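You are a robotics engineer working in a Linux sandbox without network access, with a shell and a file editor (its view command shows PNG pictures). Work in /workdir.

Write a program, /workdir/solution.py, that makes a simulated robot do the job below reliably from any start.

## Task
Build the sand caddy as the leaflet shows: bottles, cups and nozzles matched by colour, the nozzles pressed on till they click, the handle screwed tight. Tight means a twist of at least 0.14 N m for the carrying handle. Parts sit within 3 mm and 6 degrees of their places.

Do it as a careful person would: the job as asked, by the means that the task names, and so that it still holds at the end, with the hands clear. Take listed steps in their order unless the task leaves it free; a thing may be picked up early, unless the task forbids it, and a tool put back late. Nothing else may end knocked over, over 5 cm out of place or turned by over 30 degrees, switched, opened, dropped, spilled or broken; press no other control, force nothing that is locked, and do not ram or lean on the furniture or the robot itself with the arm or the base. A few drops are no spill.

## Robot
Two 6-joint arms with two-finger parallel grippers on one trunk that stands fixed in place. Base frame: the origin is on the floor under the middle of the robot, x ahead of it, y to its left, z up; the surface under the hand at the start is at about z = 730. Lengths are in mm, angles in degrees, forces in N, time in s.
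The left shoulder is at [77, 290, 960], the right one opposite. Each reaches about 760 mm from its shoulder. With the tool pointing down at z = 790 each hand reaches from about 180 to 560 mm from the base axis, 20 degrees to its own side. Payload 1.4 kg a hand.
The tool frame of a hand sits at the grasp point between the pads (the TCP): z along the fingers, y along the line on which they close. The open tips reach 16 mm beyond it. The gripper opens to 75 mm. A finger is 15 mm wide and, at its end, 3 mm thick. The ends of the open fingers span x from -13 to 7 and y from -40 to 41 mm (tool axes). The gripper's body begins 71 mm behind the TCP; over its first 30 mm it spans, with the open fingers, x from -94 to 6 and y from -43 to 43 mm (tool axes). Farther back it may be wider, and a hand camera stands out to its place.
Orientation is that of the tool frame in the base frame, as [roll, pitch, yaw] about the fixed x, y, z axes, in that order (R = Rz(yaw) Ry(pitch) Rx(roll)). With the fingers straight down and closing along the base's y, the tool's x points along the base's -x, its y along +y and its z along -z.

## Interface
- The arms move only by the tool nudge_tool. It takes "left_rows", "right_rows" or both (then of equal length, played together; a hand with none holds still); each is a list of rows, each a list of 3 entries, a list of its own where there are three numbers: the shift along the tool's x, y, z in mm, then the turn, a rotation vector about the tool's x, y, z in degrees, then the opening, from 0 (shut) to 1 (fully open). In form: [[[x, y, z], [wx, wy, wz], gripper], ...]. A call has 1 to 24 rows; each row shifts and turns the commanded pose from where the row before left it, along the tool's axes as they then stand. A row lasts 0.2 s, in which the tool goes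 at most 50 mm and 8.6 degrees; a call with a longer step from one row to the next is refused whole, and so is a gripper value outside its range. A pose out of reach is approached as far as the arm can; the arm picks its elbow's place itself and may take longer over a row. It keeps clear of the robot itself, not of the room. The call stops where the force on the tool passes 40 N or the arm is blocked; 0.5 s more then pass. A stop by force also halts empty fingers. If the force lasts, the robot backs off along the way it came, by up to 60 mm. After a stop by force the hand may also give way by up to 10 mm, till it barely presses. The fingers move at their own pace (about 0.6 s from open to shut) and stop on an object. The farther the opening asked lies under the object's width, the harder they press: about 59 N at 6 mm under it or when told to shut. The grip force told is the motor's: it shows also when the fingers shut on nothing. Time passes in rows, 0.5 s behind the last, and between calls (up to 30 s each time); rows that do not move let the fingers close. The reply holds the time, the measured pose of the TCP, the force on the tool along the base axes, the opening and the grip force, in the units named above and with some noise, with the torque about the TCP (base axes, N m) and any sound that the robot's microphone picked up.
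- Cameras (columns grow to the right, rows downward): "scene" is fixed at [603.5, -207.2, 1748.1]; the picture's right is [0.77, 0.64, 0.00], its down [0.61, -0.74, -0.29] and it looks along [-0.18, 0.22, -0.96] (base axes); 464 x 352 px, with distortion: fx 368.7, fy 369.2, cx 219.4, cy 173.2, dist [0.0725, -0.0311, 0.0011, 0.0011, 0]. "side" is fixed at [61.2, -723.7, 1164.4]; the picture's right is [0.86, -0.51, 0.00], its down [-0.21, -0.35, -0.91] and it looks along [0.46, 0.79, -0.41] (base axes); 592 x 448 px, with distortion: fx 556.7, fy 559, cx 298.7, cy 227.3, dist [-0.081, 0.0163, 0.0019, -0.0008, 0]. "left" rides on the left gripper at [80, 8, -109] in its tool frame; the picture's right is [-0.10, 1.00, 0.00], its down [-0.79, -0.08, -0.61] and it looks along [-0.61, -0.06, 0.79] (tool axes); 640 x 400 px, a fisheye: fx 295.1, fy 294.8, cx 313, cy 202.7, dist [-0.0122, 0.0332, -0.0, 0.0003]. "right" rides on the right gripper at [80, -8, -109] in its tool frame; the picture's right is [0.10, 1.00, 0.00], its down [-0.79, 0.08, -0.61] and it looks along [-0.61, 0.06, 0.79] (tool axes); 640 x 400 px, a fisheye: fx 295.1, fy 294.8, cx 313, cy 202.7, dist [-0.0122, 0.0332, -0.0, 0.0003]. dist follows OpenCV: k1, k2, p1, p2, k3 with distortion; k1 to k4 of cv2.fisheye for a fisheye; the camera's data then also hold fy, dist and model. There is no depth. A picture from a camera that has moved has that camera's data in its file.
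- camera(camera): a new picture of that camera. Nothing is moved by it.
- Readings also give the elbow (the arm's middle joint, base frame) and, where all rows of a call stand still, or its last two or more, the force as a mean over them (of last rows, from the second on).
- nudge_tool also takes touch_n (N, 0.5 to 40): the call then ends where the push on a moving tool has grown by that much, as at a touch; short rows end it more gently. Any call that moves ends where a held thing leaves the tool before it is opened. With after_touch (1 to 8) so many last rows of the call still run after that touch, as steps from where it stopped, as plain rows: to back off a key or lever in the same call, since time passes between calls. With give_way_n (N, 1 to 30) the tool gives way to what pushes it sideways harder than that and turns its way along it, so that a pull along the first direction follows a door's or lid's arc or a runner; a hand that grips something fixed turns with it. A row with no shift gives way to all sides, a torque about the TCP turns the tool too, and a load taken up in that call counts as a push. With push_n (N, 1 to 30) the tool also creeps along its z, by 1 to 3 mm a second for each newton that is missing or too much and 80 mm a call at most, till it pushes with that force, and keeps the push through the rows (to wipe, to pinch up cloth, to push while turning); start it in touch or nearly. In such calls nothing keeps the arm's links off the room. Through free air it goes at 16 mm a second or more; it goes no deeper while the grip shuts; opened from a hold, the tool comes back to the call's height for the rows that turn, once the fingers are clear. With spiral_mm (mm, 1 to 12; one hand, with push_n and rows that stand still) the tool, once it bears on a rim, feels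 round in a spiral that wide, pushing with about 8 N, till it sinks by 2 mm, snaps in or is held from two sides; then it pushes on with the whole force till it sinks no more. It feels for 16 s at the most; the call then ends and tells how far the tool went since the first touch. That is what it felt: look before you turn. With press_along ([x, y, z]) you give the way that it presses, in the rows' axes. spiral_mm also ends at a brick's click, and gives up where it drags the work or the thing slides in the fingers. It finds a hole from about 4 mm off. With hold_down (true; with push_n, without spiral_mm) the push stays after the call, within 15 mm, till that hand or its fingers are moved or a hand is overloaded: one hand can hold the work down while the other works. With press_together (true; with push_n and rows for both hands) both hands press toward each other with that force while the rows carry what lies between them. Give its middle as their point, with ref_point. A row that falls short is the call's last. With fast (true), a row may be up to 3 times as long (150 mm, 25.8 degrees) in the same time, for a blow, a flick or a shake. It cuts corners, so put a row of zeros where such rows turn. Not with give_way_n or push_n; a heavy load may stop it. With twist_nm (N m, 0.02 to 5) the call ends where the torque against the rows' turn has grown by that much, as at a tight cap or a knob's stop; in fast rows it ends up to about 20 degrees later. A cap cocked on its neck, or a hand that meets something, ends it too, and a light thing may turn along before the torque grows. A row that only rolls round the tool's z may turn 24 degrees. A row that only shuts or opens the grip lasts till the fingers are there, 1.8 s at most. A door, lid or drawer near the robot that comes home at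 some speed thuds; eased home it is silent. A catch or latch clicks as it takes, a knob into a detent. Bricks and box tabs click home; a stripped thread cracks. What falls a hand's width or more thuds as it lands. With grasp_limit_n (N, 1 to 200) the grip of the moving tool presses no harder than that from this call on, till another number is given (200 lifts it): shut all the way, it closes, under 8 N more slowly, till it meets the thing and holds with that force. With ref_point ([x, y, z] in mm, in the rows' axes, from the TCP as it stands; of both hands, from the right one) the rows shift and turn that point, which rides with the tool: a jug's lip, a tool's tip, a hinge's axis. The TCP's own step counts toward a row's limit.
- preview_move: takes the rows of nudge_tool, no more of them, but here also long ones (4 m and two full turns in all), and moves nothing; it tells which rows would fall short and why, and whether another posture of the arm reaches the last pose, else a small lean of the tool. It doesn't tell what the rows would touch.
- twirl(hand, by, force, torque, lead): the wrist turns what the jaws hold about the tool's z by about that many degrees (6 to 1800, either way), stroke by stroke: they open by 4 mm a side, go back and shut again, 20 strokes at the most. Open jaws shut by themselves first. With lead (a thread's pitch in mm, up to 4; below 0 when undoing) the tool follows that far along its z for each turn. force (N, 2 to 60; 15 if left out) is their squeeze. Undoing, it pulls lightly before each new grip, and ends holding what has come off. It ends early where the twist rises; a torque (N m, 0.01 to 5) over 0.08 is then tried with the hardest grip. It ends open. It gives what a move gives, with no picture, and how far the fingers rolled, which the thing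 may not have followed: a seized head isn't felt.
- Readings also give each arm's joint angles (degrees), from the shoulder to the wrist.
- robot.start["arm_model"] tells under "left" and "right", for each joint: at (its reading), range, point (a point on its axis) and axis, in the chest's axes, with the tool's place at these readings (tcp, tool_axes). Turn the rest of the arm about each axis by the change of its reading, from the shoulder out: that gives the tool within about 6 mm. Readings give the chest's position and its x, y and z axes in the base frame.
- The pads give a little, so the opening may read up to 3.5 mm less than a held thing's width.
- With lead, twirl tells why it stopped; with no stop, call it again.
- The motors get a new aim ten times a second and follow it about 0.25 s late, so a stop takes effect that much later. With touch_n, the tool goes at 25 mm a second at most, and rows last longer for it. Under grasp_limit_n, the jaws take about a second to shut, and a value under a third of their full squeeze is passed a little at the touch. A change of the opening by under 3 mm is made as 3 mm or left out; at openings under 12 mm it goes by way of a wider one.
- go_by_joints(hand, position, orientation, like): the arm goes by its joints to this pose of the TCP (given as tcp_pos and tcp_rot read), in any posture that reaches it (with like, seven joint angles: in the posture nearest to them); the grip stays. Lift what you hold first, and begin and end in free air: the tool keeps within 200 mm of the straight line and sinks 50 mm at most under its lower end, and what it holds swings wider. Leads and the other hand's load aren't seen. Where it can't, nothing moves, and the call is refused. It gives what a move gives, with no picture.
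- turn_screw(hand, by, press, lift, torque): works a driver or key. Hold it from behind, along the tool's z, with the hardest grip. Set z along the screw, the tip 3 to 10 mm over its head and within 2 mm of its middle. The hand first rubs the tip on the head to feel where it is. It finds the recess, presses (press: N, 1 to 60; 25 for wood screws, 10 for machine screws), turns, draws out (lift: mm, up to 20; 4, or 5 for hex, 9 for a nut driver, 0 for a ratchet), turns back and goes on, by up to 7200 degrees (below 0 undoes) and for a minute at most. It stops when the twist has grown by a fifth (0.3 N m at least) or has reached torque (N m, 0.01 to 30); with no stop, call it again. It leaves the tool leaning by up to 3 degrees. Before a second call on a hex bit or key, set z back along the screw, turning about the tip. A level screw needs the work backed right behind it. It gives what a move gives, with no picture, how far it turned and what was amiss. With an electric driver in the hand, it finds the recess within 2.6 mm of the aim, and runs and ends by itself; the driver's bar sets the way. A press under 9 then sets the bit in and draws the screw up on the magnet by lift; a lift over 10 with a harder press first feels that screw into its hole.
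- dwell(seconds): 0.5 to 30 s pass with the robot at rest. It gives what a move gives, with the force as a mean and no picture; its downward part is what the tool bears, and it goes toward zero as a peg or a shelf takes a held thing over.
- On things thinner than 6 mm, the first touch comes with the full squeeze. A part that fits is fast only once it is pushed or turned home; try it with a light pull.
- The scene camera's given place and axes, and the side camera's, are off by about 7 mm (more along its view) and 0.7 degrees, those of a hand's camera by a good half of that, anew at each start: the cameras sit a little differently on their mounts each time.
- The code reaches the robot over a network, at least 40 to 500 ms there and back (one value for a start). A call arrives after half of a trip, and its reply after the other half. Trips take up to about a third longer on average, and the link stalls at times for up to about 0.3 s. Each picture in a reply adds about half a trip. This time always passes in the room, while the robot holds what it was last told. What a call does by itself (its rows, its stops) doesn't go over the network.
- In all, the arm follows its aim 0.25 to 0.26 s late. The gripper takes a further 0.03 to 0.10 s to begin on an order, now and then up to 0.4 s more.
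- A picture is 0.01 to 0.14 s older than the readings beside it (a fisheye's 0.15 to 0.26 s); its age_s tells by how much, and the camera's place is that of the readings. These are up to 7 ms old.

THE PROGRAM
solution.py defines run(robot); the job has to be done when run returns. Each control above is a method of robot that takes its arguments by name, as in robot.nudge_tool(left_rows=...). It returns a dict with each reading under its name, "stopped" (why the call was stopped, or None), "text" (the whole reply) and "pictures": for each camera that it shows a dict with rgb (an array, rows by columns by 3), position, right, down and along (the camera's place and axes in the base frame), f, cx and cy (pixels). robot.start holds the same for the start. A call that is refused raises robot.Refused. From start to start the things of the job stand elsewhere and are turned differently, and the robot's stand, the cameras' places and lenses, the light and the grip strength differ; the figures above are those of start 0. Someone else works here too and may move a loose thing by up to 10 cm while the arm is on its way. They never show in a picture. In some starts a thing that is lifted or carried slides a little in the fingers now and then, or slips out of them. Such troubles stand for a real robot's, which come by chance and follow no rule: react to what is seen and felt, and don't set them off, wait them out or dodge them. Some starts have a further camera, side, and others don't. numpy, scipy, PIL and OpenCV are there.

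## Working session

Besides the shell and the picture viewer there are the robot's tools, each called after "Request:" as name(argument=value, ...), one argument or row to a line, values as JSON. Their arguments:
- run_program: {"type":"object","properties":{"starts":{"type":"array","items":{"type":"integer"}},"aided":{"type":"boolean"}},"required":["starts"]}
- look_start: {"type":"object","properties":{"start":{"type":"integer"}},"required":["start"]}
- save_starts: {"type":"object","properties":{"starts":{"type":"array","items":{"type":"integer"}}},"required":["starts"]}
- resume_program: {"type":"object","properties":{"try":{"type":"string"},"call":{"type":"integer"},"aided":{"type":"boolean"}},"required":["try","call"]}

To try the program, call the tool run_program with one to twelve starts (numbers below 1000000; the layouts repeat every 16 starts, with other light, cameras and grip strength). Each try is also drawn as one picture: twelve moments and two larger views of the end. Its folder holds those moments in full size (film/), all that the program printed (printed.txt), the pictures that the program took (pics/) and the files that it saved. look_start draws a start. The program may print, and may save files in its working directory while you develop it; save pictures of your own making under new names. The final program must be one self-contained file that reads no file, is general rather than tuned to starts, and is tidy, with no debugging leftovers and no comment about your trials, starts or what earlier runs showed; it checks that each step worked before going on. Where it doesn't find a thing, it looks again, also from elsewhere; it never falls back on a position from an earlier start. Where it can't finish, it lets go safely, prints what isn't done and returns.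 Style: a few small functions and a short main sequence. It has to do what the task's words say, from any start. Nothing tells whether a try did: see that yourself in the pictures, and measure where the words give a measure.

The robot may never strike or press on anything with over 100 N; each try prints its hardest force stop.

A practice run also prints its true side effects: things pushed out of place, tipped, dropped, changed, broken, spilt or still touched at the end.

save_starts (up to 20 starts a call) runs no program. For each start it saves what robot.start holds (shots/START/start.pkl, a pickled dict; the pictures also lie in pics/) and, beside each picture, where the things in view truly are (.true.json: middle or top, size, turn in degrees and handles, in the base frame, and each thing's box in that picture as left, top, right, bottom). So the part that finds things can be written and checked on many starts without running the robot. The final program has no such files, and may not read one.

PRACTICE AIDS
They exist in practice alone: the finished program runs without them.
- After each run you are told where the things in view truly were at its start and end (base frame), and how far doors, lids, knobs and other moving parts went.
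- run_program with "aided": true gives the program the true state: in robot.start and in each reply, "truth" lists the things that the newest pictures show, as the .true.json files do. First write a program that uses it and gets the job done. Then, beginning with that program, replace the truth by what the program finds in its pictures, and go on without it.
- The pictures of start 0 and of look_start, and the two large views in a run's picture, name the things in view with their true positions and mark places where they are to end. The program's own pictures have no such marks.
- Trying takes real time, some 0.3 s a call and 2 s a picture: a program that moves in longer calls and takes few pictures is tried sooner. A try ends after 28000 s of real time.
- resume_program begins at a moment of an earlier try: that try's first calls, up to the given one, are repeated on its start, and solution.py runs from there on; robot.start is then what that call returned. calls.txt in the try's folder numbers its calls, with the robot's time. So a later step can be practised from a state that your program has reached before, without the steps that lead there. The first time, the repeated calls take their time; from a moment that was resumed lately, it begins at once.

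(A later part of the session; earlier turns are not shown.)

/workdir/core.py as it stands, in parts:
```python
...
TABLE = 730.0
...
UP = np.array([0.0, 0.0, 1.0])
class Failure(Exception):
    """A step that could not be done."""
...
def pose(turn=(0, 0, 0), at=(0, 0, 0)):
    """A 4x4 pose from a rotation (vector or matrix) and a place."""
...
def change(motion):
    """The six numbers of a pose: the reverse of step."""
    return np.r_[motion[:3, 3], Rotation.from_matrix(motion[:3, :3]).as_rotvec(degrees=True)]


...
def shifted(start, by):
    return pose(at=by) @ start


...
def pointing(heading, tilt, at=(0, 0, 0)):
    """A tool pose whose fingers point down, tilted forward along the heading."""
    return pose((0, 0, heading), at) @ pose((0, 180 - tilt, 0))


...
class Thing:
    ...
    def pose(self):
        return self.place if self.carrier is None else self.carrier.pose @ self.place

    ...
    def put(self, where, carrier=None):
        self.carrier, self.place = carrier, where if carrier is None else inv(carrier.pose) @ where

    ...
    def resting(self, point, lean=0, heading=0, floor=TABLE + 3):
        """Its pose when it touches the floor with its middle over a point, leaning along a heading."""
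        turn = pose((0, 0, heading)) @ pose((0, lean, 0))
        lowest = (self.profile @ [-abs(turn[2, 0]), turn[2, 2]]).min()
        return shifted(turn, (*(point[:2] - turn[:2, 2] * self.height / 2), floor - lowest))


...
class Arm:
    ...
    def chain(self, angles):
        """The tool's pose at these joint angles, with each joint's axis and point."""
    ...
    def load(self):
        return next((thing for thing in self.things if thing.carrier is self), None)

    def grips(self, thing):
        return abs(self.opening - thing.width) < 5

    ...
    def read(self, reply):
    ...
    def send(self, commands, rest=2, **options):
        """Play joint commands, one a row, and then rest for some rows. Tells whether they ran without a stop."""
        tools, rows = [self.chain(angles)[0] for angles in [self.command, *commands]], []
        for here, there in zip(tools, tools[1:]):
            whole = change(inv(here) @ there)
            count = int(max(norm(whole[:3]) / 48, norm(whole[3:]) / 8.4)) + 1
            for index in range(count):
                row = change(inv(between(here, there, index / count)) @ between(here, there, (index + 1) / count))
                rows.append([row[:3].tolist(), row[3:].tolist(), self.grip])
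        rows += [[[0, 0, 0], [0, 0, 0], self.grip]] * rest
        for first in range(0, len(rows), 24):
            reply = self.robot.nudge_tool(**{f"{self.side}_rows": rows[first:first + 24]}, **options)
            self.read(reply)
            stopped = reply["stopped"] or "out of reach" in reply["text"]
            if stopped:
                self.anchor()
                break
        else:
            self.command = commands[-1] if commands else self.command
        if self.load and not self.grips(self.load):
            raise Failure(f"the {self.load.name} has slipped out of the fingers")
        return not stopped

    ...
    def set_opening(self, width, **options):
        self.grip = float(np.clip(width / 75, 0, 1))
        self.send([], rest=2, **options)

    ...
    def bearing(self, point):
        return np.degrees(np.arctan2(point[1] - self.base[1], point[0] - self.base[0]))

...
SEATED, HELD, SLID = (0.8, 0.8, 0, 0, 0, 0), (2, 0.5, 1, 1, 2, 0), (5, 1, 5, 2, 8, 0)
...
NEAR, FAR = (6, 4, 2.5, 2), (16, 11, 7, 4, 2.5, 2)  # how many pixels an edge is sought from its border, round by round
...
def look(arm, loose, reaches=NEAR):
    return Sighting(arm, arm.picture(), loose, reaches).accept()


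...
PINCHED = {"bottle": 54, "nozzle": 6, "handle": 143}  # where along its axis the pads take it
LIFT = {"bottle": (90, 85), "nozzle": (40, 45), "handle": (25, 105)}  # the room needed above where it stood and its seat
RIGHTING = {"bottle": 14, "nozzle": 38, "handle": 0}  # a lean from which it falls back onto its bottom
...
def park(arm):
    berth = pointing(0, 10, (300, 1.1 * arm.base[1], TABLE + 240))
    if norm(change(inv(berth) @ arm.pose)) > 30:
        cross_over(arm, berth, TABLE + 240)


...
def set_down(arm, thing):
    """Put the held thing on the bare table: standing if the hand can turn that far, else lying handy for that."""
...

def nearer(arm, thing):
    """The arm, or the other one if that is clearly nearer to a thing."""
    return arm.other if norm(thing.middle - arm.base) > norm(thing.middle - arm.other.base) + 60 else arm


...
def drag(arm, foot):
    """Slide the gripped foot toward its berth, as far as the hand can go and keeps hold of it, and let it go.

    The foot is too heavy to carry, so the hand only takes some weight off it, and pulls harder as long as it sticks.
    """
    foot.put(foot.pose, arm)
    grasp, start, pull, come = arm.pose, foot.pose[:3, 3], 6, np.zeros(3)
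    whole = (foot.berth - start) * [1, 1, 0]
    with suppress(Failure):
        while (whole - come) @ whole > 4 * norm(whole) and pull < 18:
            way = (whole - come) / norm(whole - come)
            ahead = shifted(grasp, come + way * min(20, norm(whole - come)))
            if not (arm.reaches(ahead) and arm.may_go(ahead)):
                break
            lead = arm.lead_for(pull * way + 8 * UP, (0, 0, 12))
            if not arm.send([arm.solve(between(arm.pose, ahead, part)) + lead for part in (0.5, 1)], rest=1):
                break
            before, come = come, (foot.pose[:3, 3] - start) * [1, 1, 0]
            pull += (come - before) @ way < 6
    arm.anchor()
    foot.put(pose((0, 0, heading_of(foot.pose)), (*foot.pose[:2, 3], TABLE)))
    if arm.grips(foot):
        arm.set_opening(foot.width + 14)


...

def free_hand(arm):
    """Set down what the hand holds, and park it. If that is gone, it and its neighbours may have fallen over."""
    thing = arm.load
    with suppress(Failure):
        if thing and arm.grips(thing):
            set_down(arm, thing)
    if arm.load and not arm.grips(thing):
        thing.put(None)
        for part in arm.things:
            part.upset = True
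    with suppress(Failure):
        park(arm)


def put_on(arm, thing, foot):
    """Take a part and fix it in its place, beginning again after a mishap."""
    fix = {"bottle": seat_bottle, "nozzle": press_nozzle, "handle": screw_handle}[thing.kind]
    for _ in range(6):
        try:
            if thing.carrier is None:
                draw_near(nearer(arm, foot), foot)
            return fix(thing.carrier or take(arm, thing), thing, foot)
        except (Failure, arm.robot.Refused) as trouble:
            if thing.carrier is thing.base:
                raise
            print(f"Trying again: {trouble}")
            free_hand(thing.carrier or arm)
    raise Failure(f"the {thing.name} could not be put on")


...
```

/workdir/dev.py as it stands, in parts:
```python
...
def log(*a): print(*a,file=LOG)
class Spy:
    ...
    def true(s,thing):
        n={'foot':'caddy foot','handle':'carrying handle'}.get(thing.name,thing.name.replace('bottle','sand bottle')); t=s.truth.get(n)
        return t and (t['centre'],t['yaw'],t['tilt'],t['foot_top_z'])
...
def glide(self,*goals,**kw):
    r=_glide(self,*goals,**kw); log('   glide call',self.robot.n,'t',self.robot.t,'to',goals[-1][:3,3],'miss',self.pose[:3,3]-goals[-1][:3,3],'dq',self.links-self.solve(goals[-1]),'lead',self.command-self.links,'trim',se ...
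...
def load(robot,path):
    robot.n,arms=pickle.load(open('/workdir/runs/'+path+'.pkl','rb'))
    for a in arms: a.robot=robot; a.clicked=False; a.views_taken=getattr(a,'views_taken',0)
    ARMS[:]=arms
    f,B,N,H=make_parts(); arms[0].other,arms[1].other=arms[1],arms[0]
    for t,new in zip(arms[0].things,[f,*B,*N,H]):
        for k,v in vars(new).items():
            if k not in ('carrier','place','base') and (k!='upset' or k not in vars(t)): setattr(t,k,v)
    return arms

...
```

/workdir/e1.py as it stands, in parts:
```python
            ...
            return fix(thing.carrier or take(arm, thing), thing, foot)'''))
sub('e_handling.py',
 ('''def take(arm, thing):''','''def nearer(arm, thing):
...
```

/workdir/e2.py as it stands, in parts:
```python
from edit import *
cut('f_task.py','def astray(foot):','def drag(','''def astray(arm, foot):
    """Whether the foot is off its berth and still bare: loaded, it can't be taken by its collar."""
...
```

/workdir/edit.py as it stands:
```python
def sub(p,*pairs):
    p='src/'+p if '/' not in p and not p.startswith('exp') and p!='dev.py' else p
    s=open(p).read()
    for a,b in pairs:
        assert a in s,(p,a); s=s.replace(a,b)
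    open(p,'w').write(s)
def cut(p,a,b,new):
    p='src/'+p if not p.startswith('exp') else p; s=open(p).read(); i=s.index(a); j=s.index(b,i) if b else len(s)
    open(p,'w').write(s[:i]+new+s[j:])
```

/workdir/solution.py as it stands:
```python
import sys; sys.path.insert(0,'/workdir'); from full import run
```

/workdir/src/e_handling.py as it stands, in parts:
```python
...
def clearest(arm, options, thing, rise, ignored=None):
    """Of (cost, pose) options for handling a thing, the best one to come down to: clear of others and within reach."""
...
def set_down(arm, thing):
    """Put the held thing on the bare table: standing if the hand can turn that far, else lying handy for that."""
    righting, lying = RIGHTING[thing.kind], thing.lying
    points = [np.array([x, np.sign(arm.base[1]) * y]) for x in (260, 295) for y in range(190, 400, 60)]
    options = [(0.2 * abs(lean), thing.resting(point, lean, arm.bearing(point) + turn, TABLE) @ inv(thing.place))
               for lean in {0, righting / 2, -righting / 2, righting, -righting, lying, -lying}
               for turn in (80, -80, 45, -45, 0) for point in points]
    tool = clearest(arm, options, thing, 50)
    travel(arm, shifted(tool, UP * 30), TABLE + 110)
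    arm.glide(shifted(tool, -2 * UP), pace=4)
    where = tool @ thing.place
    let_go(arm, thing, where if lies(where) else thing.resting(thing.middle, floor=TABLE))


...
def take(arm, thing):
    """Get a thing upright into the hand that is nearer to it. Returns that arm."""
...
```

```bash
cd /workdir && cat edit.py && python3 - <<'EOF'
from edit import *
sub('c_arm.py',
('''        tools, rows = [self.chain(angles)[0] for angles in [self.command, *commands]], []
        for here, there in zip(tools, tools[1:]):
            whole = change(inv(here) @ there)
            count = int(max(norm(whole[:3]) / 48''','''        tools, rows = [self.chain(angles)[0] for angles in [self.command, *commands]], []
        gripped = self.load and self.grips(self.load)
        for here, there in zip(tools, tools[1:]):
            whole = change(inv(here) @ there)
            count = int(max(norm(whole[:3]) / 48'''),
('''        if self.load and not self.grips(self.load):
            raise Failure(f"the {self.load.name} has slipped out of the fingers")''','''        if gripped and not self.grips(self.load):
            raise Failure(f"the {self.load.name} has slipped")'''))
sub('e_handling.py',
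('''LIFT = {''','''CAUGHT = {"bottle": 86, "nozzle": 33, "handle": 168}  # where the grasp point is when the fingertips just hold its top
LIFT = {'''),
('''def nearer(arm, thing):''','''def trace_slip(arm, thing):
    """A thing that has slipped hangs by its neck in the fingertips, or it has fallen and may have upset others."""
    arm.send([], rest=3)
    for part in arm.things:
        part.upset = True
    if arm.opening < 2:
        thing.put(None)
    else:
        thing.place = thing.place @ pose(at=UP * (inv(thing.place)[2, 3] - CAUGHT[thing.kind]))
        look(arm, {thing: SLID}, FAR)


def free_hand(arm):
    """Set down what the hand holds, and park it."""
    for _ in range(2):
        with suppress(Failure):
            if arm.load and not arm.grips(arm.load):
                trace_slip(arm, arm.load)
            if arm.load:
                set_down(arm, arm.load)
    with suppress(Failure):
        park(arm)


def nearer(arm, thing):'''))
cut('f_task.py','def free_hand(arm):','def put_on(arm','')
sub('f_task.py',('while (whole - come) @ whole > 4 * norm(whole) and pull < 18:','while arm.grips(foot) and (whole - come) @ whole > 4 * norm(whole) and pull < 18:'))
EOF
python3 build.py && grep -n "def put_on" -B6 -A4 core.py | head -30
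cat > slipres.py <<'EOF'
from dev import *
import os
TAG=open('/workdir/slipres.txt').read().split()
def run(robot):
    robot=Spy(robot); arms=load(robot,TAG[0]); left,right=arms
    foot=left.things[0]
    for part in left.things[1:int(TAG[1])]:
        if part.carrier is not part.base: core.put_on(left if part.kind=='bottle' else right,part,foot)
    for a in arms: core.free_hand(a)
EOF
echo "040_start7000/before_purple_bottle 3" > slipres.txt; grep SAVED runs/040_start7000/dev.txt runs/040_start7009/dev.txt
echo "import sys; sys.path.insert(0,'/workdir'); from slipres import run" > solution.py
```

```text
def sub(p,*pairs):
    p='src/'+p if '/' not in p and not p.startswith('exp') and p!='dev.py' else p
    s=open(p).read()
    for a,b in pairs:
        assert a in s,(p,a); s=s.replace(a,b)
    open(p,'w').write(s)
def cut(p,a,b,new):
    p='src/'+p if not p.startswith('exp') else p; s=open(p).read(); i=s.index(a); j=s.index(b,i) if b else len(s)
    open(p,'w').write(s[:i]+new+s[j:])
1318-    tight = tighten(arm, handle)
1319-    leave(arm, handle, foot)
1320-    if not tight:
1321-        raise Failure("the handle doesn't get tight")
1322-
1323-
1324:def put_on(arm, thing, foot):
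1325-    """Take a part and fix it in its place, beginning again after a mishap."""
1326-    fix = {"bottle": seat_bottle, "nozzle": press_nozzle, "handle": screw_handle}[thing.kind]
1327-    for _ in range(6):
1328-        try:
runs/040_start7000/dev.txt:SAVED before_purple_bottle call 111 t 147.6
runs/040_start7009/dev.txt:SAVED before_purple_bottle call 117 t 161.1
runs/040_start7009/dev.txt:SAVED before_blue_bottle call 150 t 205.8
runs/040_start7009/dev.txt:SAVED before_green_bottle call 185 t 255.7
```

Request:
resume_program(
  try="040_start7000",
  call=111,
  aided=true,
)

```text
start 7000: the program crashed; ended at 148 s after 0 calls; force stops 0; side effects: none; picture: runs/041_start7000/film.png
truly, at the start (base frame, mm): caddy foot middle [464.0, 32.0, 747.0], turned 7.0 degrees; red sand bottle middle [484.0, 225.0, 772.0], turned -144.0 degrees; yellow sand bottle middle [499.0, 413.0, 772.0], turned -69.0 degrees; green sand bottle middle [494.0, 319.0, 772.0], turned -94.0 degrees; blue sand bottle middle [431.0, 394.0, 772.0], turned -137.0 degrees; purple sand bottle middle [404.0, 280.0, 772.0], turned -69.0 degrees; red nozzle middle [487.0, -248.0, 749.0], turned -89.0 degrees; yellow nozzle middle [403.0, -337.0, 749.0], turned -89.0 degrees; green nozzle middle [400.0, -167.0, 749.0], turned -89.0 degrees; blue nozzle middle [403.0, -251.0, 749.0], turned -89.0 degrees; purple nozzle middle [483.0, -163.0, 749.0], turned -89.0 degrees; carrying handle middle [490.0, -343.0, 812.0], turned -89.0 degrees; nozzle tray middle [447.0, -254.0, 738.0], turned -89.0 degrees; bottle tray middle [452.0, 322.0, 737.0], turned -94.0 degrees; batik mat middle [681.0, -292.0, 754.0], its own corners [[761.0, -251.0, 731.0], [679.0,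 -390.0, 733.0], [738.0, -340.0, 754.0], [622.0, -224.0, 731.0]], 22% lying open; caddy leaflet middle [696.0, 30.0, 863.0], turned -91.0 degrees
truly, at the end (base frame, mm): caddy foot middle [313.0, 29.0, 747.0], turned 2.0 degrees; red sand bottle middle [484.0, 225.0, 772.0], turned -144.0 degrees; yellow sand bottle middle [499.0, 413.0, 772.0], turned -69.0 degrees; green sand bottle middle [494.0, 319.0, 772.0], turned -94.0 degrees; blue sand bottle middle [431.0, 394.0, 772.0], turned -137.0 degrees; purple sand bottle middle [404.0, 280.0, 772.0], turned -69.0 degrees; red nozzle middle [487.0, -248.0, 749.0], turned -89.0 degrees; yellow nozzle middle [403.0, -337.0, 749.0], turned -89.0 degrees; green nozzle middle [400.0, -167.0, 749.0], turned -89.0 degrees; blue nozzle middle [403.0, -251.0, 749.0], turned -89.0 degrees; purple nozzle middle [483.0, -163.0, 749.0], turned -89.0 degrees; carrying handle middle [490.0, -343.0, 812.0], turned -89.0 degrees; bottle tray middle [452.0, 322.0, 737.0], turned -94.0 degrees; nozzle tray middle [447.0, -254.0, 738.0], turned -89.0 degrees; caddy leaflet middle [696.0, 30.0, 863.0], turned -91.0 degrees; teal t-shirt middle [701.0, 395.0, 762.0], its own corners (two of the hem, then the upper outer ends) [[622.0, 390.0, 731.0], [694.0, 399.0, 731.0], [750.0, 297.0, 731.0], [646.0, 472.0, 731.0]], the middle of its top edge [785.0, 373.0, 735.0], 20% lying open
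Traceback (most recent call last):
  File "/workdir/slipres.py", line 8, in run
    if part.carrier is not part.base: core.put_on(left if part.kind=='bottle' else right,part,foot)
                                      ~~~~~~~~~~~^^^^^^^^^^^^^^^^^^^^^^^^^^^^^^^^^^^^^^^^^^^^^^^^^^
  File "/workdir/dev.py", line 73, in put_on
    save(ARMS,'before_'+thing.name.replace(' ','_')); r=_put_on(arm,thing,foot); log('PLACED',thing.name,'call',arm.robot.n,'t',arm.robot.t,arm.robot.true(thing),'base',arm.robot.true(thing.base)); return r
                                                        ~~~~~~~^^^^^^^^^^^^^^^^
  File "/workdir/core.py", line 1330, in put_on
    draw_near(nearer(arm, foot), foot)
    ~~~~~~~~~^^^^^^^^^^^^^^^^^^^^^^^^^
  File "/workdir/core.py", line 1138, in draw_near
    if not astray(arm, foot):
           ~~~~~~^^^^^^^^^^^
  File "/workdir/core.py", line 1107, in astray
    return norm(foot.place[:3, 3] - foot.berth) > 20 and all(thing.carrier is not foot for thing in arm.things)
                ~~~~~~~~~~~~~~~~~~^~~~~~~~~~~~
TypeError: unsupported operand type(s) for -: 'float' and 'NoneType'
```

```bash
cd /workdir && sed -i "s/if k not in ('carrier','place','base') and/if k not in ('carrier','place','base','berth') and/" dev.py && grep -c berth dev.py
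```

```text
1
```

Request:
resume_program(
  try="040_start7000",
  call=111,
  aided=true,
)

```text
start 7000: the program ran to its end; ended at 251 s after 76 calls; force stops 0; side effects: none; picture: runs/042_start7000/film.png
truly, at the start (base frame, mm): caddy foot middle [464.0, 32.0, 747.0], turned 7.0 degrees; red sand bottle middle [484.0, 225.0, 772.0], turned -144.0 degrees; yellow sand bottle middle [499.0, 413.0, 772.0], turned -69.0 degrees; green sand bottle middle [494.0, 319.0, 772.0], turned -94.0 degrees; blue sand bottle middle [431.0, 394.0, 772.0], turned -137.0 degrees; purple sand bottle middle [404.0, 280.0, 772.0], turned -69.0 degrees; red nozzle middle [487.0, -248.0, 749.0], turned -89.0 degrees; yellow nozzle middle [403.0, -337.0, 749.0], turned -89.0 degrees; green nozzle middle [400.0, -167.0, 749.0], turned -89.0 degrees; blue nozzle middle [403.0, -251.0, 749.0], turned -89.0 degrees; purple nozzle middle [483.0, -163.0, 749.0], turned -89.0 degrees; carrying handle middle [490.0, -343.0, 812.0], turned -89.0 degrees; nozzle tray middle [447.0, -254.0, 738.0], turned -89.0 degrees; bottle tray middle [452.0, 322.0, 737.0], turned -94.0 degrees; batik mat middle [681.0, -292.0, 754.0], its own corners [[761.0, -251.0, 731.0], [679.0, -390.0, 733.0], [738.0, -340.0, 754.0], [622.0, -224.0, 731.0]], 22% lying open; caddy leaflet middle [696.0, 30.0, 863.0], turned -91.0 degrees
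truly, at the end (base frame, mm): caddy foot middle [313.0, 29.0, 747.0], turned 2.0 degrees; red sand bottle middle [484.0, 225.0, 772.0], turned -144.0 degrees; yellow sand bottle middle [499.0, 413.0, 772.0], turned -69.0 degrees; green sand bottle middle [494.0, 319.0, 772.0], turned -94.0 degrees; blue sand bottle middle [279.0, 73.0, 782.0], turned 123.0 degrees; purple sand bottle middle [261.0, 9.0, 782.0], turned -120.0 degrees; red nozzle middle [487.0, -248.0, 749.0], turned -89.0 degrees; yellow nozzle middle [403.0, -337.0, 749.0], turned -89.0 degrees; green nozzle middle [400.0, -167.0, 749.0], turned -89.0 degrees; blue nozzle middle [403.0, -251.0, 749.0], turned -89.0 degrees; purple nozzle middle [483.0, -163.0, 749.0], turned -89.0 degrees; carrying handle middle [490.0, -343.0, 812.0], turned -89.0 degrees; bottle tray middle [452.0, 322.0, 737.0], turned -94.0 degrees; nozzle tray middle [447.0, -254.0, 738.0], turned -89.0 degrees; batik mat middle [681.0, -292.0, 754.0], its own corners [[761.0, -251.0, 731.0], [679.0, -390.0, 733.0], [738.0, -340.0, 754.0], [622.0, -224.0, 731.0]], 22% lying open
```

```bash
cd /workdir && grep -v glide runs/042_start7000/dev.txt | cut -c1-230 | head -50
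```

```text
SAVED before_purple_bottle call 111 t 147.7
PICK_UP purple bottle call 111 left est (array([410.83, 266.97, 771.2 ]), 0) true ([404.0, 280.0, 772.0], -69.0, 0, [734.0, 811.0])
   fit 1 call 115 purple bottle:0.63 moved [-2.13  0.58 -0.09] pass [-0.09 -0.02 -0.05] 0.1s
   fit 2 call 115 blue bottle:0.77 moved [-1.26 -0.55  0.06] pass [-0.05  0.04  0.04] 0.1s
   fit 3 call 115 yellow bottle:0.78 moved [-0.06 -1.51 -0.08] pass [ 0.    0.09 -0.05] 0.1s
   fit 4 call 115 red bottle:0.76 moved [-0.97  0.12 -0.11] pass [-0.04 -0.   -0.07] 0.1s
GRIP purple bottle call 115 left est (array([408.7 , 267.55, 771.11]), 0) true ([404.0, 280.0, 772.0], -69.0, 0, [734.0, 811.0])
   grip -> True call 121 est (array([408.74, 267.96, 771.11]), 0) true ([404.0, 279.0, 773.0], -69.0, 1, [734.0, 811.0]) tool -5 3
   pick_up -> True call 122 est (array([410.4 , 267.76, 795.06]), 0) true ([406.0, 279.0, 796.0], -69.0, 1, [757.0, 835.0]) tool -5 3
   fit 5 call 126 purple bottle:0.62 foot:0.91 moved [ 0.55  0.18  0.75  0.44 -0.08  0.1  -0.05 -0.05] pass [ 0.02 -0.01  0.23] 0.1s
   fit 6 call 129 purple bottle:0.61 foot:0.92 moved [-0.53  0.03  0.83  0.05 -0.07 -0.51 -0.03  0.09] pass [-0.01  0.05  0.23] 0.1s
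   push [-0.  -0.  -2.5] call 134 now at [ 6.07  0.99 18.84] F [ 0.3 -0.6  0. ] T [ 0.01 -0.02  0.  ] open 32.6
   push [-0. -0. -5.] call 134 now at [ 6.07  0.99 18.84] F [ 0.3 -0.6  0. ] T [ 0.01 -0.02  0.  ] open 32.6
LOWER purple bottle call 135 aim [ 0.   5.  17.4] at [ 2.22  5.59 17.76] sunk -1.18 lean 0.5 F [-0.9  0.1  5.5]
   push [-0.  -0.  -2.5] call 141 now at [-0.71  0.64 18.72] F [-1.   1.5 -1.3] T [-0.01  0.04  0.04] open 32.6
   push [-0. -0. -5.] call 141 now at [-0.71  0.64 18.72] F [-1.   1.5 -1.3] T [-0.01  0.04  0.04] open 32.6
LOWER purple bottle call 142 aim [-0.5  0.  17.4] at [-1.04 -0.12 11.53] sunk 5.84 lean 0.1 F [0.3 0.  0.2]
   fit 7 call 147 purple bottle:0.60 foot:0.88 moved [-0.09 -0.16 -0.44 -0.24  0.05] pass [0.01 0.06 0.27] 0.1s
PLACED purple bottle call 147 t 192.2 ([261.0, 9.0, 782.0], -120.0, 0, [744.0, 821.0]) base ([313.0, 29.0, 747.0], 2.0, 0, [730.0, 764.0])
SAVED before_blue_bottle call 147 t 192.2
PICK_UP blue bottle call 147 left est (array([436.43, 382.  , 771.3 ]), 0) true ([431.0, 394.0, 772.0], -137.0, 0, [734.0, 811.0])
   fit 8 call 151 blue bottle:0.77 moved [ 0.04  1.7  -0.03] pass [ 0.01 -0.1  -0.02] 0.1s
   fit 9 call 151 green bottle:0.77 moved [-0.64  1.42 -0.05] pass [-0.02 -0.1  -0.03] 0.1s
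   fit 10 call 151 yellow bottle:0.70 moved [-0.56  0.86  0.09] pass [-0.   -0.06  0.06] 0.1s
   fit 11 call 151 red bottle:0.83 moved [ 0.78  1.59 -0.09] pass [ 0.03 -0.09 -0.07] 0.1s
GRIP blue bottle call 151 left est (array([436.47, 383.7 , 771.27]), 0) true ([431.0, 394.0, 772.0], -137.0, 0, [734.0, 811.0])
   grip -> True call 156 est (array([436.42, 383.91, 771.27]), 0) true ([431.0, 395.0, 773.0], -137.0, 1, [734.0, 812.0]) tool 12 12
   pick_up -> True call 157 est (array([432.96, 382.84, 794.13]), 0) true ([428.0, 394.0, 795.0], -137.0, 1, [756.0, 835.0]) tool 12 12
   fit 12 call 162 blue bottle:0.46 foot:0.93 moved [ 1.04 -0.16  0.29 -0.76 -0.23  1.38  0.23 -0.1 ] pass [ 0.06 -0.15  0.35] 0.1s
   fit 13 call 165 blue bottle:0.54 foot:0.95 moved [-0.23  0.11  0.18 -0.05  0.13 -0.42  0.56  0.09] pass [-0.04  0.04  0.01] 0.1s
   push [-0.  -0.  -2.5] call 170 now at [ 7.76 -2.01 19.98] F [-0.2  0.9 -0.6] T [ 0.01  0.02 -0.03] open 32.3
   push [-0. -0. -5.] call 170 now at [ 7.76 -2.01 19.98] F [-0.2  0.9 -0.6] T [ 0.01  0.02 -0.03] open 32.3
LOWER blue bottle call 171 aim [-0.   5.  17.4] at [-0.07  5.69 15.9 ] sunk 0.92 lean 0.1 F [-0.4  0.   3.9]
   push [-0.  -0.  -2.5] call 175 now at [ 0.36 -1.55 19.25] F [-0.5  0.8  0.3] T [0.03 0.01 0.03] open 32.3
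   push [-0. -0. -5.] call 175 now at [ 0.36 -1.55 19.25] F [-0.5  0.8  0.3] T [0.03 0.01 0.03] open 32.3
LOWER blue bottle call 176 aim [-0.5  0.  17.4] at [ 0.22 -1.19 14.96] sunk 2.19 lean 0.2 F [ 0.1 -0.1  1.7]
   push [-0.  -0.  -2.5] call 179 now at [ 2.49 -2.87 19.02] F [ 0.  -0.7 -0.4] T [-0.01  0.02  0.02] open 32.3
   push [-0. -0. -5.] call 179 now at [ 2.49 -2.87 19.02] F [ 0.  -0.7 -0.4] T [-0.01  0.02  0.02] open 32.3
LOWER blue bottle call 180 aim [-0.5  0.  17.4] at [-1.01 -0.39 12.87] sunk 4.57 lean 0.1 F [ 0.1  0.2 -0.3]
   fit 14 call 185 blue bottle:0.57 foot:0.92 moved [-0.53  0.26 -0.36 -0.48 -0.09] pass [0.06 0.04 0.12] 0.1s
PLACED blue bottle call 185 t 243.7 ([279.0, 73.0, 782.0], 123.0, 0, [744.0, 821.0]) base ([313.0, 29.0, 747.0], 2.0, 0, [730.0, 764.0])
```

```bash
cd /workdir && cat > slipres.py <<'EOF'
from dev import *
def run(robot):
    robot=Spy(robot)
    path,n,idx,tilt=(('040_start7000',123,1,3) if robot.start['t']<200 else ('040_start7009',206,3,12))
    left,_,_=pickle.load(open(f'/workdir/runs/{path}/obs/{n}.pkl','rb')); right=left.other; robot.n=n
    arms=ARMS[:]=[left,right]
    for a in arms: a.robot=robot
    foot=left.things[0]; part=left.things[idx]
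    part.carrier=left; part.place=inv(pointing(0,tilt,(0,0,58)))
    core.free_hand(left); log('AFTER FREE',part.carrier,part.place is not None and part.middle,robot.true(part))
    core.put_on(left,part,foot)
    for a in arms: core.free_hand(a)
EOF
```

```text
(no output)
```

Request:
resume_program(
  try="040_start7000",
  call=123,
  aided=true,
)

```text
start 7000: the program ran to its end; ended at 284 s after 77 calls; force stops 0; side effects: none; picture: runs/043_start7000/film.png
truly, at the start (base frame, mm): caddy foot middle [464.0, 32.0, 747.0], turned 7.0 degrees; red sand bottle middle [484.0, 225.0, 772.0], turned -144.0 degrees; yellow sand bottle middle [499.0, 413.0, 772.0], turned -69.0 degrees; green sand bottle middle [494.0, 319.0, 772.0], turned -94.0 degrees; blue sand bottle middle [431.0, 394.0, 772.0], turned -137.0 degrees; purple sand bottle middle [404.0, 280.0, 772.0], turned -69.0 degrees; red nozzle middle [487.0, -248.0, 749.0], turned -89.0 degrees; yellow nozzle middle [403.0, -337.0, 749.0], turned -89.0 degrees; green nozzle middle [400.0, -167.0, 749.0], turned -89.0 degrees; blue nozzle middle [403.0, -251.0, 749.0], turned -89.0 degrees; purple nozzle middle [483.0, -163.0, 749.0], turned -89.0 degrees; carrying handle middle [490.0, -343.0, 812.0], turned -89.0 degrees; nozzle tray middle [447.0, -254.0, 738.0], turned -89.0 degrees; bottle tray middle [452.0, 322.0, 737.0], turned -94.0 degrees; batik mat middle [681.0, -292.0, 754.0], its own corners [[761.0, -251.0, 731.0], [679.0, -390.0, 733.0], [738.0, -340.0, 754.0], [622.0, -224.0, 731.0]], 22% lying open; caddy leaflet middle [696.0, 30.0, 863.0], turned -91.0 degrees
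truly, at the end (base frame, mm): caddy foot middle [313.0, 29.0, 747.0], turned 2.0 degrees; red sand bottle middle [484.0, 225.0, 772.0], turned -144.0 degrees; yellow sand bottle middle [499.0, 413.0, 772.0], turned -69.0 degrees; green sand bottle middle [494.0, 319.0, 772.0], turned -94.0 degrees; blue sand bottle middle [431.0, 394.0, 772.0], turned -137.0 degrees; purple sand bottle middle [261.0, 9.0, 782.0], turned -169.0 degrees; red nozzle middle [487.0, -248.0, 749.0], turned -89.0 degrees; yellow nozzle middle [403.0, -337.0, 749.0], turned -89.0 degrees; green nozzle middle [400.0, -167.0, 749.0], turned -89.0 degrees; blue nozzle middle [403.0, -251.0, 749.0], turned -89.0 degrees; purple nozzle middle [483.0, -163.0, 749.0], turned -89.0 degrees; carrying handle middle [490.0, -343.0, 812.0], turned -89.0 degrees; bottle tray middle [452.0, 322.0, 737.0], turned -94.0 degrees; nozzle tray middle [447.0, -254.0, 738.0], turned -89.0 degrees; batik mat middle [681.0, -292.0, 754.0], its own corners [[761.0, -251.0, 731.0], [679.0, -390.0, 733.0], [738.0, -340.0, 754.0], [622.0, -224.0, 731.0]], 22% lying open
```

Request:
resume_program(
  try="040_start7009",
  call=206,
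  aided=true,
)

```text
start 7009: the program ran to its end; ended at 397 s after 54 calls; force stops 0; side effects: none; picture: runs/044_start7009/film.png
truly, at the start (base frame, mm): caddy foot middle [526.0, -56.0, 747.0], turned 85.0 degrees; red sand bottle middle [562.0, 167.0, 772.0], turned -137.0 degrees; yellow sand bottle middle [551.0, 354.0, 772.0], turned -62.0 degrees; green sand bottle middle [558.0, 261.0, 772.0], turned -87.0 degrees; blue sand bottle middle [453.0, 319.0, 772.0], turned 74.0 degrees; purple sand bottle middle [475.0, 210.0, 772.0], turned -62.0 degrees; red nozzle middle [553.0, -314.0, 749.0], turned -90.0 degrees; yellow nozzle middle [467.0, -401.0, 749.0], turned -90.0 degrees; green nozzle middle [468.0, -231.0, 749.0], turned -90.0 degrees; blue nozzle middle [469.0, -315.0, 749.0], turned -90.0 degrees; purple nozzle middle [551.0, -229.0, 749.0], turned -90.0 degrees; carrying handle middle [553.0, -409.0, 812.0], turned -90.0 degrees; bottle tray middle [516.0, 258.0, 737.0], turned -87.0 degrees; nozzle tray middle [513.0, -319.0, 738.0], turned -90.0 degrees; caddy leaflet middle [746.0, 4.0, 863.0], turned -90.0 degrees
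truly, at the end (base frame, mm): caddy foot middle [317.0, -27.0, 747.0], turned 83.0 degrees; red sand bottle middle [562.0, 167.0, 772.0], turned -137.0 degrees; yellow sand bottle middle [551.0, 354.0, 772.0], turned -62.0 degrees; green sand bottle middle [277.0, 11.0, 782.0], turned -170.0 degrees; blue sand bottle middle [268.0, -54.0, 782.0], turned -27.0 degrees; purple sand bottle middle [327.0, -82.0, 782.0], turned -104.0 degrees; red nozzle middle [553.0, -314.0, 749.0], turned -90.0 degrees; yellow nozzle middle [467.0, -401.0, 749.0], turned -90.0 degrees; green nozzle middle [468.0, -231.0, 749.0], turned -90.0 degrees; blue nozzle middle [469.0, -315.0, 749.0], turned -90.0 degrees; purple nozzle middle [551.0, -229.0, 749.0], turned -90.0 degrees; carrying handle middle [553.0, -409.0, 812.0], turned -90.0 degrees; nozzle tray middle [513.0, -319.0, 738.0], turned -90.0 degrees; bottle tray middle [516.0, 258.0, 737.0], turned -87.0 degrees
```

```bash
cd /workdir && for r in 043_start7000 044_start7009; do echo == $r; grep -v -E "glide|push|LOWER" runs/$r/dev.txt | cut -c1-220 | head -22; done
```

```text
== 043_start7000
   fit 1 call 126 purple bottle:0.44 moved [ 2.8   0.19  0.72  0.23 -1.4 ] pass [-0. -0. -0.] 0.1s
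SET_DOWN purple bottle call 126 left est (array([254.98, 129.95, 905.14]), 3) true ([246.0, 143.0, 935.0], -64.0, 2, [896.0, 974.0])
   !! 128 nudge_tool stopped in row 11 (left hand): the held thing left the tool; the commanded pose is now the measured one ['heard: thud', 'stopped in row 11 (left hand): the held thing left the tool; the commanded pos
AFTER FREE None False ([312.0, 248.0, 747.0], -65.0, 90, [725.0, 769.0])
SAVED before_purple_bottle call 131 t 179.3
   best of 14 (lean 92) 2 call 134 purple bottle:0.76 moved [-2.06  7.47  0.23 -0.31  1.49 24.19] pass [-0.   -0.01  0.01] 0.1s
   fit 3 call 134 blue bottle:0.74 moved [-0.91  2.1   0.  ] pass [-0.04 -0.13  0.01] 0.1s
   fit 4 call 134 green bottle:0.82 moved [-1.45  1.47 -0.13] pass [-0.06 -0.09 -0.08] 0.1s
   fit 5 call 134 yellow bottle:0.74 moved [-0.51  1.15 -0.03] pass [-0.02 -0.07 -0.02] 0.1s
   fit 6 call 134 red bottle:0.78 moved [-0.7   1.38 -0.13] pass [-0.04 -0.09 -0.08] 0.1s
PICK_UP purple bottle call 134 left est (array([314.6 , 240.63, 750.23]), 92) true ([312.0, 248.0, 747.0], -65.0, 90, [725.0, 769.0])
   fit 7 call 138 purple bottle:0.83 moved [ 0.13 -5.63 -1.59  0.03 -0.06  0.7 ] pass [-0.02  0.28 -0.29] 0.1s
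   best of 28 (lean 91) 8 call 138 purple bottle:0.83 moved [ 0.13 -5.63 -1.59  0.03 -0.06  0.7 ] pass [-0.02  0.28 -0.29] 0.1s
GRIP purple bottle call 138 left est (array([314.73, 235.01, 748.63]), 91) true ([312.0, 248.0, 747.0], -65.0, 90, [725.0, 769.0])
   grip -> True call 144 est (array([316.96, 231.51, 748.66]), 92) true ([309.0, 241.0, 747.0], -54.0, 90, [725.0, 769.0]) tool 39 25
   pick_up -> True call 145 est (array([320.41, 230.54, 768.58]), 91) true ([312.0, 240.0, 765.0], -53.0, 89, [743.0, 788.0]) tool 39 24
SET_DOWN purple bottle call 145 left est (array([320.41, 230.54, 768.58]), 91) true ([312.0, 240.0, 765.0], -53.0, 89, [743.0, 788.0])
   set_down -> None call 151 est (array([297.35, 184.36, 768.5 ]), 0) true ([294.0, 198.0, 768.0], -139.0, 0, [730.0, 807.0]) tool -71 61
PICK_UP purple bottle call 151 left est (array([297.35, 184.36, 768.5 ]), 0) true ([294.0, 198.0, 768.0], -139.0, 0, [730.0, 807.0])
   fit 9 call 156 purple bottle:0.70 moved [1.56 3.13 0.14] pass [ 0.   -0.22  0.09] 0.1s
   best of 2 (lean 0) 10 call 156 purple bottle:0.70 moved [1.56 3.13 0.14] pass [ 0.   -0.22  0.09] 0.1s
   fit 11 call 156 blue bottle:0.83 moved [ 1.19 -0.2   0.13] pass [ 0.05 -0.02  0.08] 0.1s
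== 044_start7009
   fit 1 call 209 green bottle:0.77 moved [ 1.57  0.17  0.48  0.22 -2.03] pass [-0. -0. -0.] 0.1s
SET_DOWN green bottle call 209 left est (array([435.58, 130.46, 903.47]), 5) true ([428.0, 141.0, 903.0], -77.0, 6, [863.0, 944.0])
   set_down -> None call 214 est (array([254.07, 252.33, 768.5 ]), 0) true ([246.0, 261.0, 768.0], -11.0, 0, [730.0, 807.0]) tool 66 10
AFTER FREE None [254.07 252.33 768.5 ] ([246.0, 261.0, 768.0], -11.0, 0, [730.0, 807.0])
SAVED before_green_bottle call 216 t 317.8
PICK_UP green bottle call 216 left est (array([254.07, 252.33, 768.5 ]), 0) true ([246.0, 261.0, 768.0], -11.0, 0, [730.0, 807.0])
   fit 2 call 220 green bottle:0.35 moved [-0.12  1.02 -0.07] pass [-0.04 -0.01 -0.05] 0.1s
   best of 2 (lean 0) 3 call 220 green bottle:0.35 moved [-0.12  1.02 -0.07] pass [-0.04 -0.01 -0.05] 0.1s
   pick_up -> False call 220 est None true ([246.0, 261.0, 768.0], -11.0, 0, [730.0, 807.0]) tool -74 5
   best of 27 (lean 0) 4 call 224 green bottle:0.82 moved [10.76 15.83 -0.36] pass [ 0.01 -0.03 -0.02] 0.1s
PICK_UP green bottle call 224 left est (array([256.15, 250.22, 771.14]), 0) true ([246.0, 261.0, 768.0], -11.0, 0, [730.0, 807.0])
   fit 5 call 228 green bottle:0.68 moved [-2.16  1.72 -0.2 ] pass [ 0.02 -0.17 -0.13] 0.1s
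   best of 29 (lean 0) 6 call 228 green bottle:0.68 moved [-2.16  1.72 -0.2 ] pass [ 0.02 -0.17 -0.13] 0.1s
   fit 7 call 228 red bottle:0.85 moved [-1.05 -3.52 -0.03] pass [-0.15  0.03 -0.01] 0.1s
GRIP green bottle call 228 left est (array([253.99, 251.94, 770.93]), 0) true ([246.0, 261.0, 768.0], -11.0, 0, [730.0, 807.0])
   grip -> True call 232 est (array([255.63, 251.2 , 770.93]), 0) true ([247.0, 260.0, 769.0], -11.0, 1, [730.0, 807.0]) tool 66 3
   pick_up -> True call 233 est (array([255.1 , 251.07, 796.67]), 0) true ([247.0, 260.0, 794.0], -11.0, 1, [755.0, 833.0]) tool 66 3
   fit 8 call 238 green bottle:0.50 foot:0.91 moved [ 0.27  0.12 -0.8   0.55 -0.59 -0.56  0.67  0.07] pass [-0.04  0.07  0.02] 0.1s
   fit 9 call 241 green bottle:0.69 foot:0.93 moved [ 0.1   0.17 -0.27  0.32  0.17  0.19  0.81  0.08] pass [-0.06 -0.02 -0.17] 0.1s
   fit 10 call 258 green bottle:0.58 foot:0.89 moved [ 0.9   0.06 -0.77 -0.53 -0.16] pass [0.05 0.09 0.23] 0.1s
PLACED green bottle call 258 t 389.3 ([277.0, 11.0, 782.0], -170.0, 0, [744.0, 821.0]) base ([317.0, -27.0, 747.0], 83.0, 0, [730.0, 764.0])
```

```bash
cd /workdir && python3 - <<'EOF'
from edit import *
sub('e_handling.py',
('''    options = [(0.2 * abs(lean), thing.resting(point, lean, arm.bearing(point) + turn, TABLE) @ inv(thing.place))
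               for lean in {0, righting / 2, -righting / 2, righting, -righting, lying, -lying}
               for turn in (80, -80, 45, -45, 0) for point in points]
    tool = clearest(arm, options, thing, 50)
''','''    tools = [(lean, thing.resting(point, lean, arm.bearing(point) + turn, TABLE) @ inv(thing.place))
             for lean in {0, righting / 2, -righting / 2, righting, -righting, lying, -lying}
             for turn in (80, -80, 45, -45, 0) for point in points]
    tool = clearest(arm, [(0.2 * abs(lean) + 0.003 * norm(change(inv(arm.pose) @ tool)), tool) for lean, tool in tools], thing, 50)
'''))
EOF
python3 build.py; grep SAVED runs/040_start7001/dev.txt | sed -n 6,7p
cat > slipres.py <<'EOF'
from dev import *
def run(robot):
    robot=Spy(robot); arms=load(robot,'040_start7001/before_purple_nozzle'); left,right=arms
    foot=left.things[0]
    for part in left.things[6:8]:
        arm=core.take(right,part)
        # put it back, and take it again by its cone
        arm.glide(shifted(arm.pose,-23*UP),pace=5); held=part.place; part.put(part.pose)
        arm.set_opening(40); arm.glide(shifted(arm.pose,13*UP),pace=5); arm.set_opening(0); arm.glide(shifted(arm.pose,50*UP),pace=10)
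        part.carrier,part.place=arm,held; log('CONE opening',arm.opening,robot.true(part))
        core.free_hand(arm); log('AFTER FREE',part.carrier,part.place is not None and part.middle,robot.true(part))
        core.put_on(right,part,foot)
    for a in arms: core.free_hand(a)
EOF
```

```text
SAVED before_purple_nozzle call 282 t 352.9
SAVED before_blue_nozzle call 316 t 400.5
```

Request:
resume_program(
  try="040_start7001",
  call=282,
  aided=true,
)

```text
start 7001: the program ran to its end; ended at 516 s after 113 calls; force stops 0; side effects: none; picture: runs/045_start7001/film.png
truly, at the start (base frame, mm): caddy foot middle [448.0, -19.0, 747.0], turned -60.0 degrees; red sand bottle middle [499.0, 162.0, 772.0], turned -144.0 degrees; yellow sand bottle middle [511.0, 350.0, 772.0], turned -69.0 degrees; green sand bottle middle [507.0, 256.0, 772.0], turned -94.0 degrees; blue sand bottle middle [398.0, 316.0, 772.0], turned 71.0 degrees; purple sand bottle middle [418.0, 215.0, 772.0], turned -69.0 degrees; red nozzle middle [490.0, -303.0, 749.0], turned -94.0 degrees; yellow nozzle middle [399.0, -385.0, 749.0], turned -94.0 degrees; green nozzle middle [411.0, -215.0, 749.0], turned -94.0 degrees; blue nozzle middle [407.0, -299.0, 749.0], turned -94.0 degrees; purple nozzle middle [494.0, -219.0, 749.0], turned -94.0 degrees; carrying handle middle [484.0, -398.0, 812.0], turned -94.0 degrees; bottle tray middle [465.0, 258.0, 737.0], turned -94.0 degrees; teal t-shirt middle [701.0, 345.0, 762.0], its own corners (two of the hem, then the upper outer ends) [[622.0, 340.0, 731.0], [694.0, 349.0, 731.0], [750.0, 247.0, 731.0], [646.0, 422.0, 731.0]], the middle of its top edge [785.0, 323.0, 735.0], 20% lying open; nozzle tray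 middle [450.0, -306.0, 738.0], turned -94.0 degrees
truly, at the end (base frame, mm): caddy foot middle [313.0, 0.0, 747.0], turned -67.0 degrees; red sand bottle middle [261.0, -22.0, 782.0], turned 176.0 degrees; yellow sand bottle middle [318.0, -56.0, 782.0], turned -108.0 degrees; green sand bottle middle [367.0, -13.0, 782.0], turned -133.0 degrees; blue sand bottle middle [341.0, 48.0, 782.0], turned 28.0 degrees; purple sand bottle middle [275.0, 42.0, 782.0], turned -105.0 degrees; red nozzle middle [490.0, -303.0, 749.0], turned -94.0 degrees; yellow nozzle middle [399.0, -385.0, 749.0], turned -94.0 degrees; green nozzle middle [411.0, -215.0, 749.0], turned -94.0 degrees; blue nozzle middle [341.0, 48.0, 827.0], turned -65.0 degrees; purple nozzle middle [275.0, 42.0, 827.0], turned -45.0 degrees; carrying handle middle [484.0, -398.0, 812.0], turned -94.0 degrees; nozzle tray middle [450.0, -306.0, 738.0], turned -94.0 degrees; bottle tray middle [465.0, 258.0, 737.0], turned -94.0 degrees; batik mat middle [680.0, -342.0, 754.0], its own corners [[761.0, -301.0, 731.0], [679.0, -440.0, 733.0], [738.0, -390.0, 754.0], [622.0, -274.0, 731.0]], 22% lying open
```

```bash
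cd /workdir && grep -v -E "glide|push|LOWER|   fit|best of" runs/045_start7001/dev.txt | cut -c1-220 | head -40
```

```text
PICK_UP purple nozzle call 282 right est (array([ 499.06, -244.75,  748.24]), 0) true ([494.0, -219.0, 749.0], -94.0, 0, [734.0, 765.0])
GRIP purple nozzle call 287 right est (array([ 499.53, -243.9 ,  748.22]), 0) true ([494.0, -219.0, 749.0], -94.0, 0, [734.0, 765.0])
   grip -> True call 289 est (array([ 499.51, -243.71,  748.22]), 0) true ([493.0, -218.0, 750.0], -94.0, 0, [734.0, 765.0]) tool 7 12
   pick_up -> True call 290 est (array([ 497.57, -243.94,  770.65]), 0) true ([490.0, -218.0, 771.0], -94.0, 1, [755.0, 787.0]) tool 7 11
CONE opening 23.5 ([490.0, -219.0, 799.0], -94.0, 0, [783.0, 814.0])
SET_DOWN purple nozzle call 295 right est (array([ 490.47, -245.05,  803.54]), 2) true ([490.0, -219.0, 799.0], -94.0, 0, [783.0, 814.0])
   set_down -> None call 300 est (array([ 291.97, -249.71,  745.5 ]), 0) true ([292.0, -223.0, 745.0], -89.0, 0, [730.0, 761.0]) tool 12 11
AFTER FREE None [ 291.97 -249.71  745.5 ] ([292.0, -223.0, 745.0], -89.0, 0, [730.0, 761.0])
SAVED before_purple_nozzle call 301 t 391.4
PICK_UP purple nozzle call 301 right est (array([ 291.97, -249.71,  745.5 ]), 0) true ([292.0, -223.0, 745.0], -89.0, 0, [730.0, 761.0])
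GRIP purple nozzle call 305 right est (array([ 294.69, -248.92,  745.29]), 0) true ([292.0, -223.0, 745.0], -89.0, 0, [730.0, 761.0])
   grip -> True call 308 est (array([ 294.6 , -248.51,  745.29]), 0) true ([292.0, -223.0, 746.0], -89.0, 0, [730.0, 761.0]) tool 12 12
   pick_up -> True call 309 est (array([ 295.68, -247.98,  771.08]), 0) true ([293.0, -223.0, 771.0], -89.0, 0, [755.0, 787.0]) tool 12 12
   !! 329 nudge_tool None ['heard: snap']
PLACED purple nozzle call 334 t 430.2 ([275.0, 42.0, 827.0], -45.0, 0, [812.0, 843.0]) base ([275.0, 42.0, 782.0], -105.0, 0, [744.0, 821.0])
PICK_UP blue nozzle call 334 right est (array([ 410.98, -324.72,  748.33]), 0) true ([407.0, -299.0, 749.0], -94.0, 0, [734.0, 765.0])
GRIP blue nozzle call 339 right est (array([ 411.18, -325.62,  748.31]), 0) true ([407.0, -299.0, 749.0], -94.0, 0, [734.0, 765.0])
   grip -> True call 344 est (array([ 411.03, -325.94,  748.31]), 0) true ([407.0, -300.0, 750.0], -94.0, 0, [735.0, 766.0]) tool -24 12
   pick_up -> True call 345 est (array([ 411.05, -325.89,  773.99]), 0) true ([407.0, -300.0, 776.0], -94.0, 0, [760.0, 791.0]) tool -24 12
CONE opening 7.6 ([408.0, -300.0, 800.0], -93.0, 2, [784.0, 816.0])
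SET_DOWN blue nozzle call 353 right est (array([ 413.01, -325.69,  800.02]), 1) true ([408.0, -300.0, 800.0], -93.0, 2, [785.0, 816.0])
   set_down -> None call 358 est (array([ 291.59, -310.04,  745.5 ]), 0) true ([288.0, -285.0, 745.0], -117.0, 0, [730.0, 761.0]) tool -47 10
AFTER FREE None [ 291.59 -310.04  745.5 ] ([288.0, -285.0, 745.0], -117.0, 0, [730.0, 761.0])
SAVED before_blue_nozzle call 359 t 470.5
PICK_UP blue nozzle call 359 right est (array([ 291.59, -310.04,  745.5 ]), 0) true ([288.0, -285.0, 745.0], -117.0, 0, [730.0, 761.0])
GRIP blue nozzle call 363 right est (array([ 291.57, -310.21,  745.38]), 0) true ([288.0, -285.0, 745.0], -117.0, 0, [730.0, 761.0])
   !! 364 nudge_tool None ["right hand out of reach, approached as far as the arm can: row 4 (row 4: the arm would meet the robot's body; short by 6.0 mm and 0.0 degrees)"]
   grip -> True call 367 est (array([ 291.55, -310.57,  745.38]), 0) true ([288.0, -285.0, 746.0], -117.0, 0, [730.0, 761.0]) tool -3 12
   pick_up -> True call 368 est (array([ 292.49, -310.32,  771.13]), 0) true ([288.0, -285.0, 771.0], -117.0, 0, [756.0, 787.0]) tool -3 12
   !! 389 nudge_tool None ['heard: snap']
PLACED blue nozzle call 394 t 511.0 ([341.0, 48.0, 827.0], -65.0, 0, [812.0, 843.0]) base ([341.0, 48.0, 782.0], 28.0, 0, [744.0, 821.0])
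```

```bash
cd /workdir && rm -rf src_v5 && cp -r src src_v5 && cp core.py solution.py && python3 -c "import ast;ast.parse(open('solution.py').read())" && wc -l solution.py && grep -n -E "open\(|import " solution.py
```

```text
1357 solution.py
6:from contextlib import suppress
8:import cv2
9:import numpy as np
10:from numpy.linalg import inv, norm
11:from scipy.ndimage import gaussian_filter1d
12:from scipy.spatial.transform import Rotation
```

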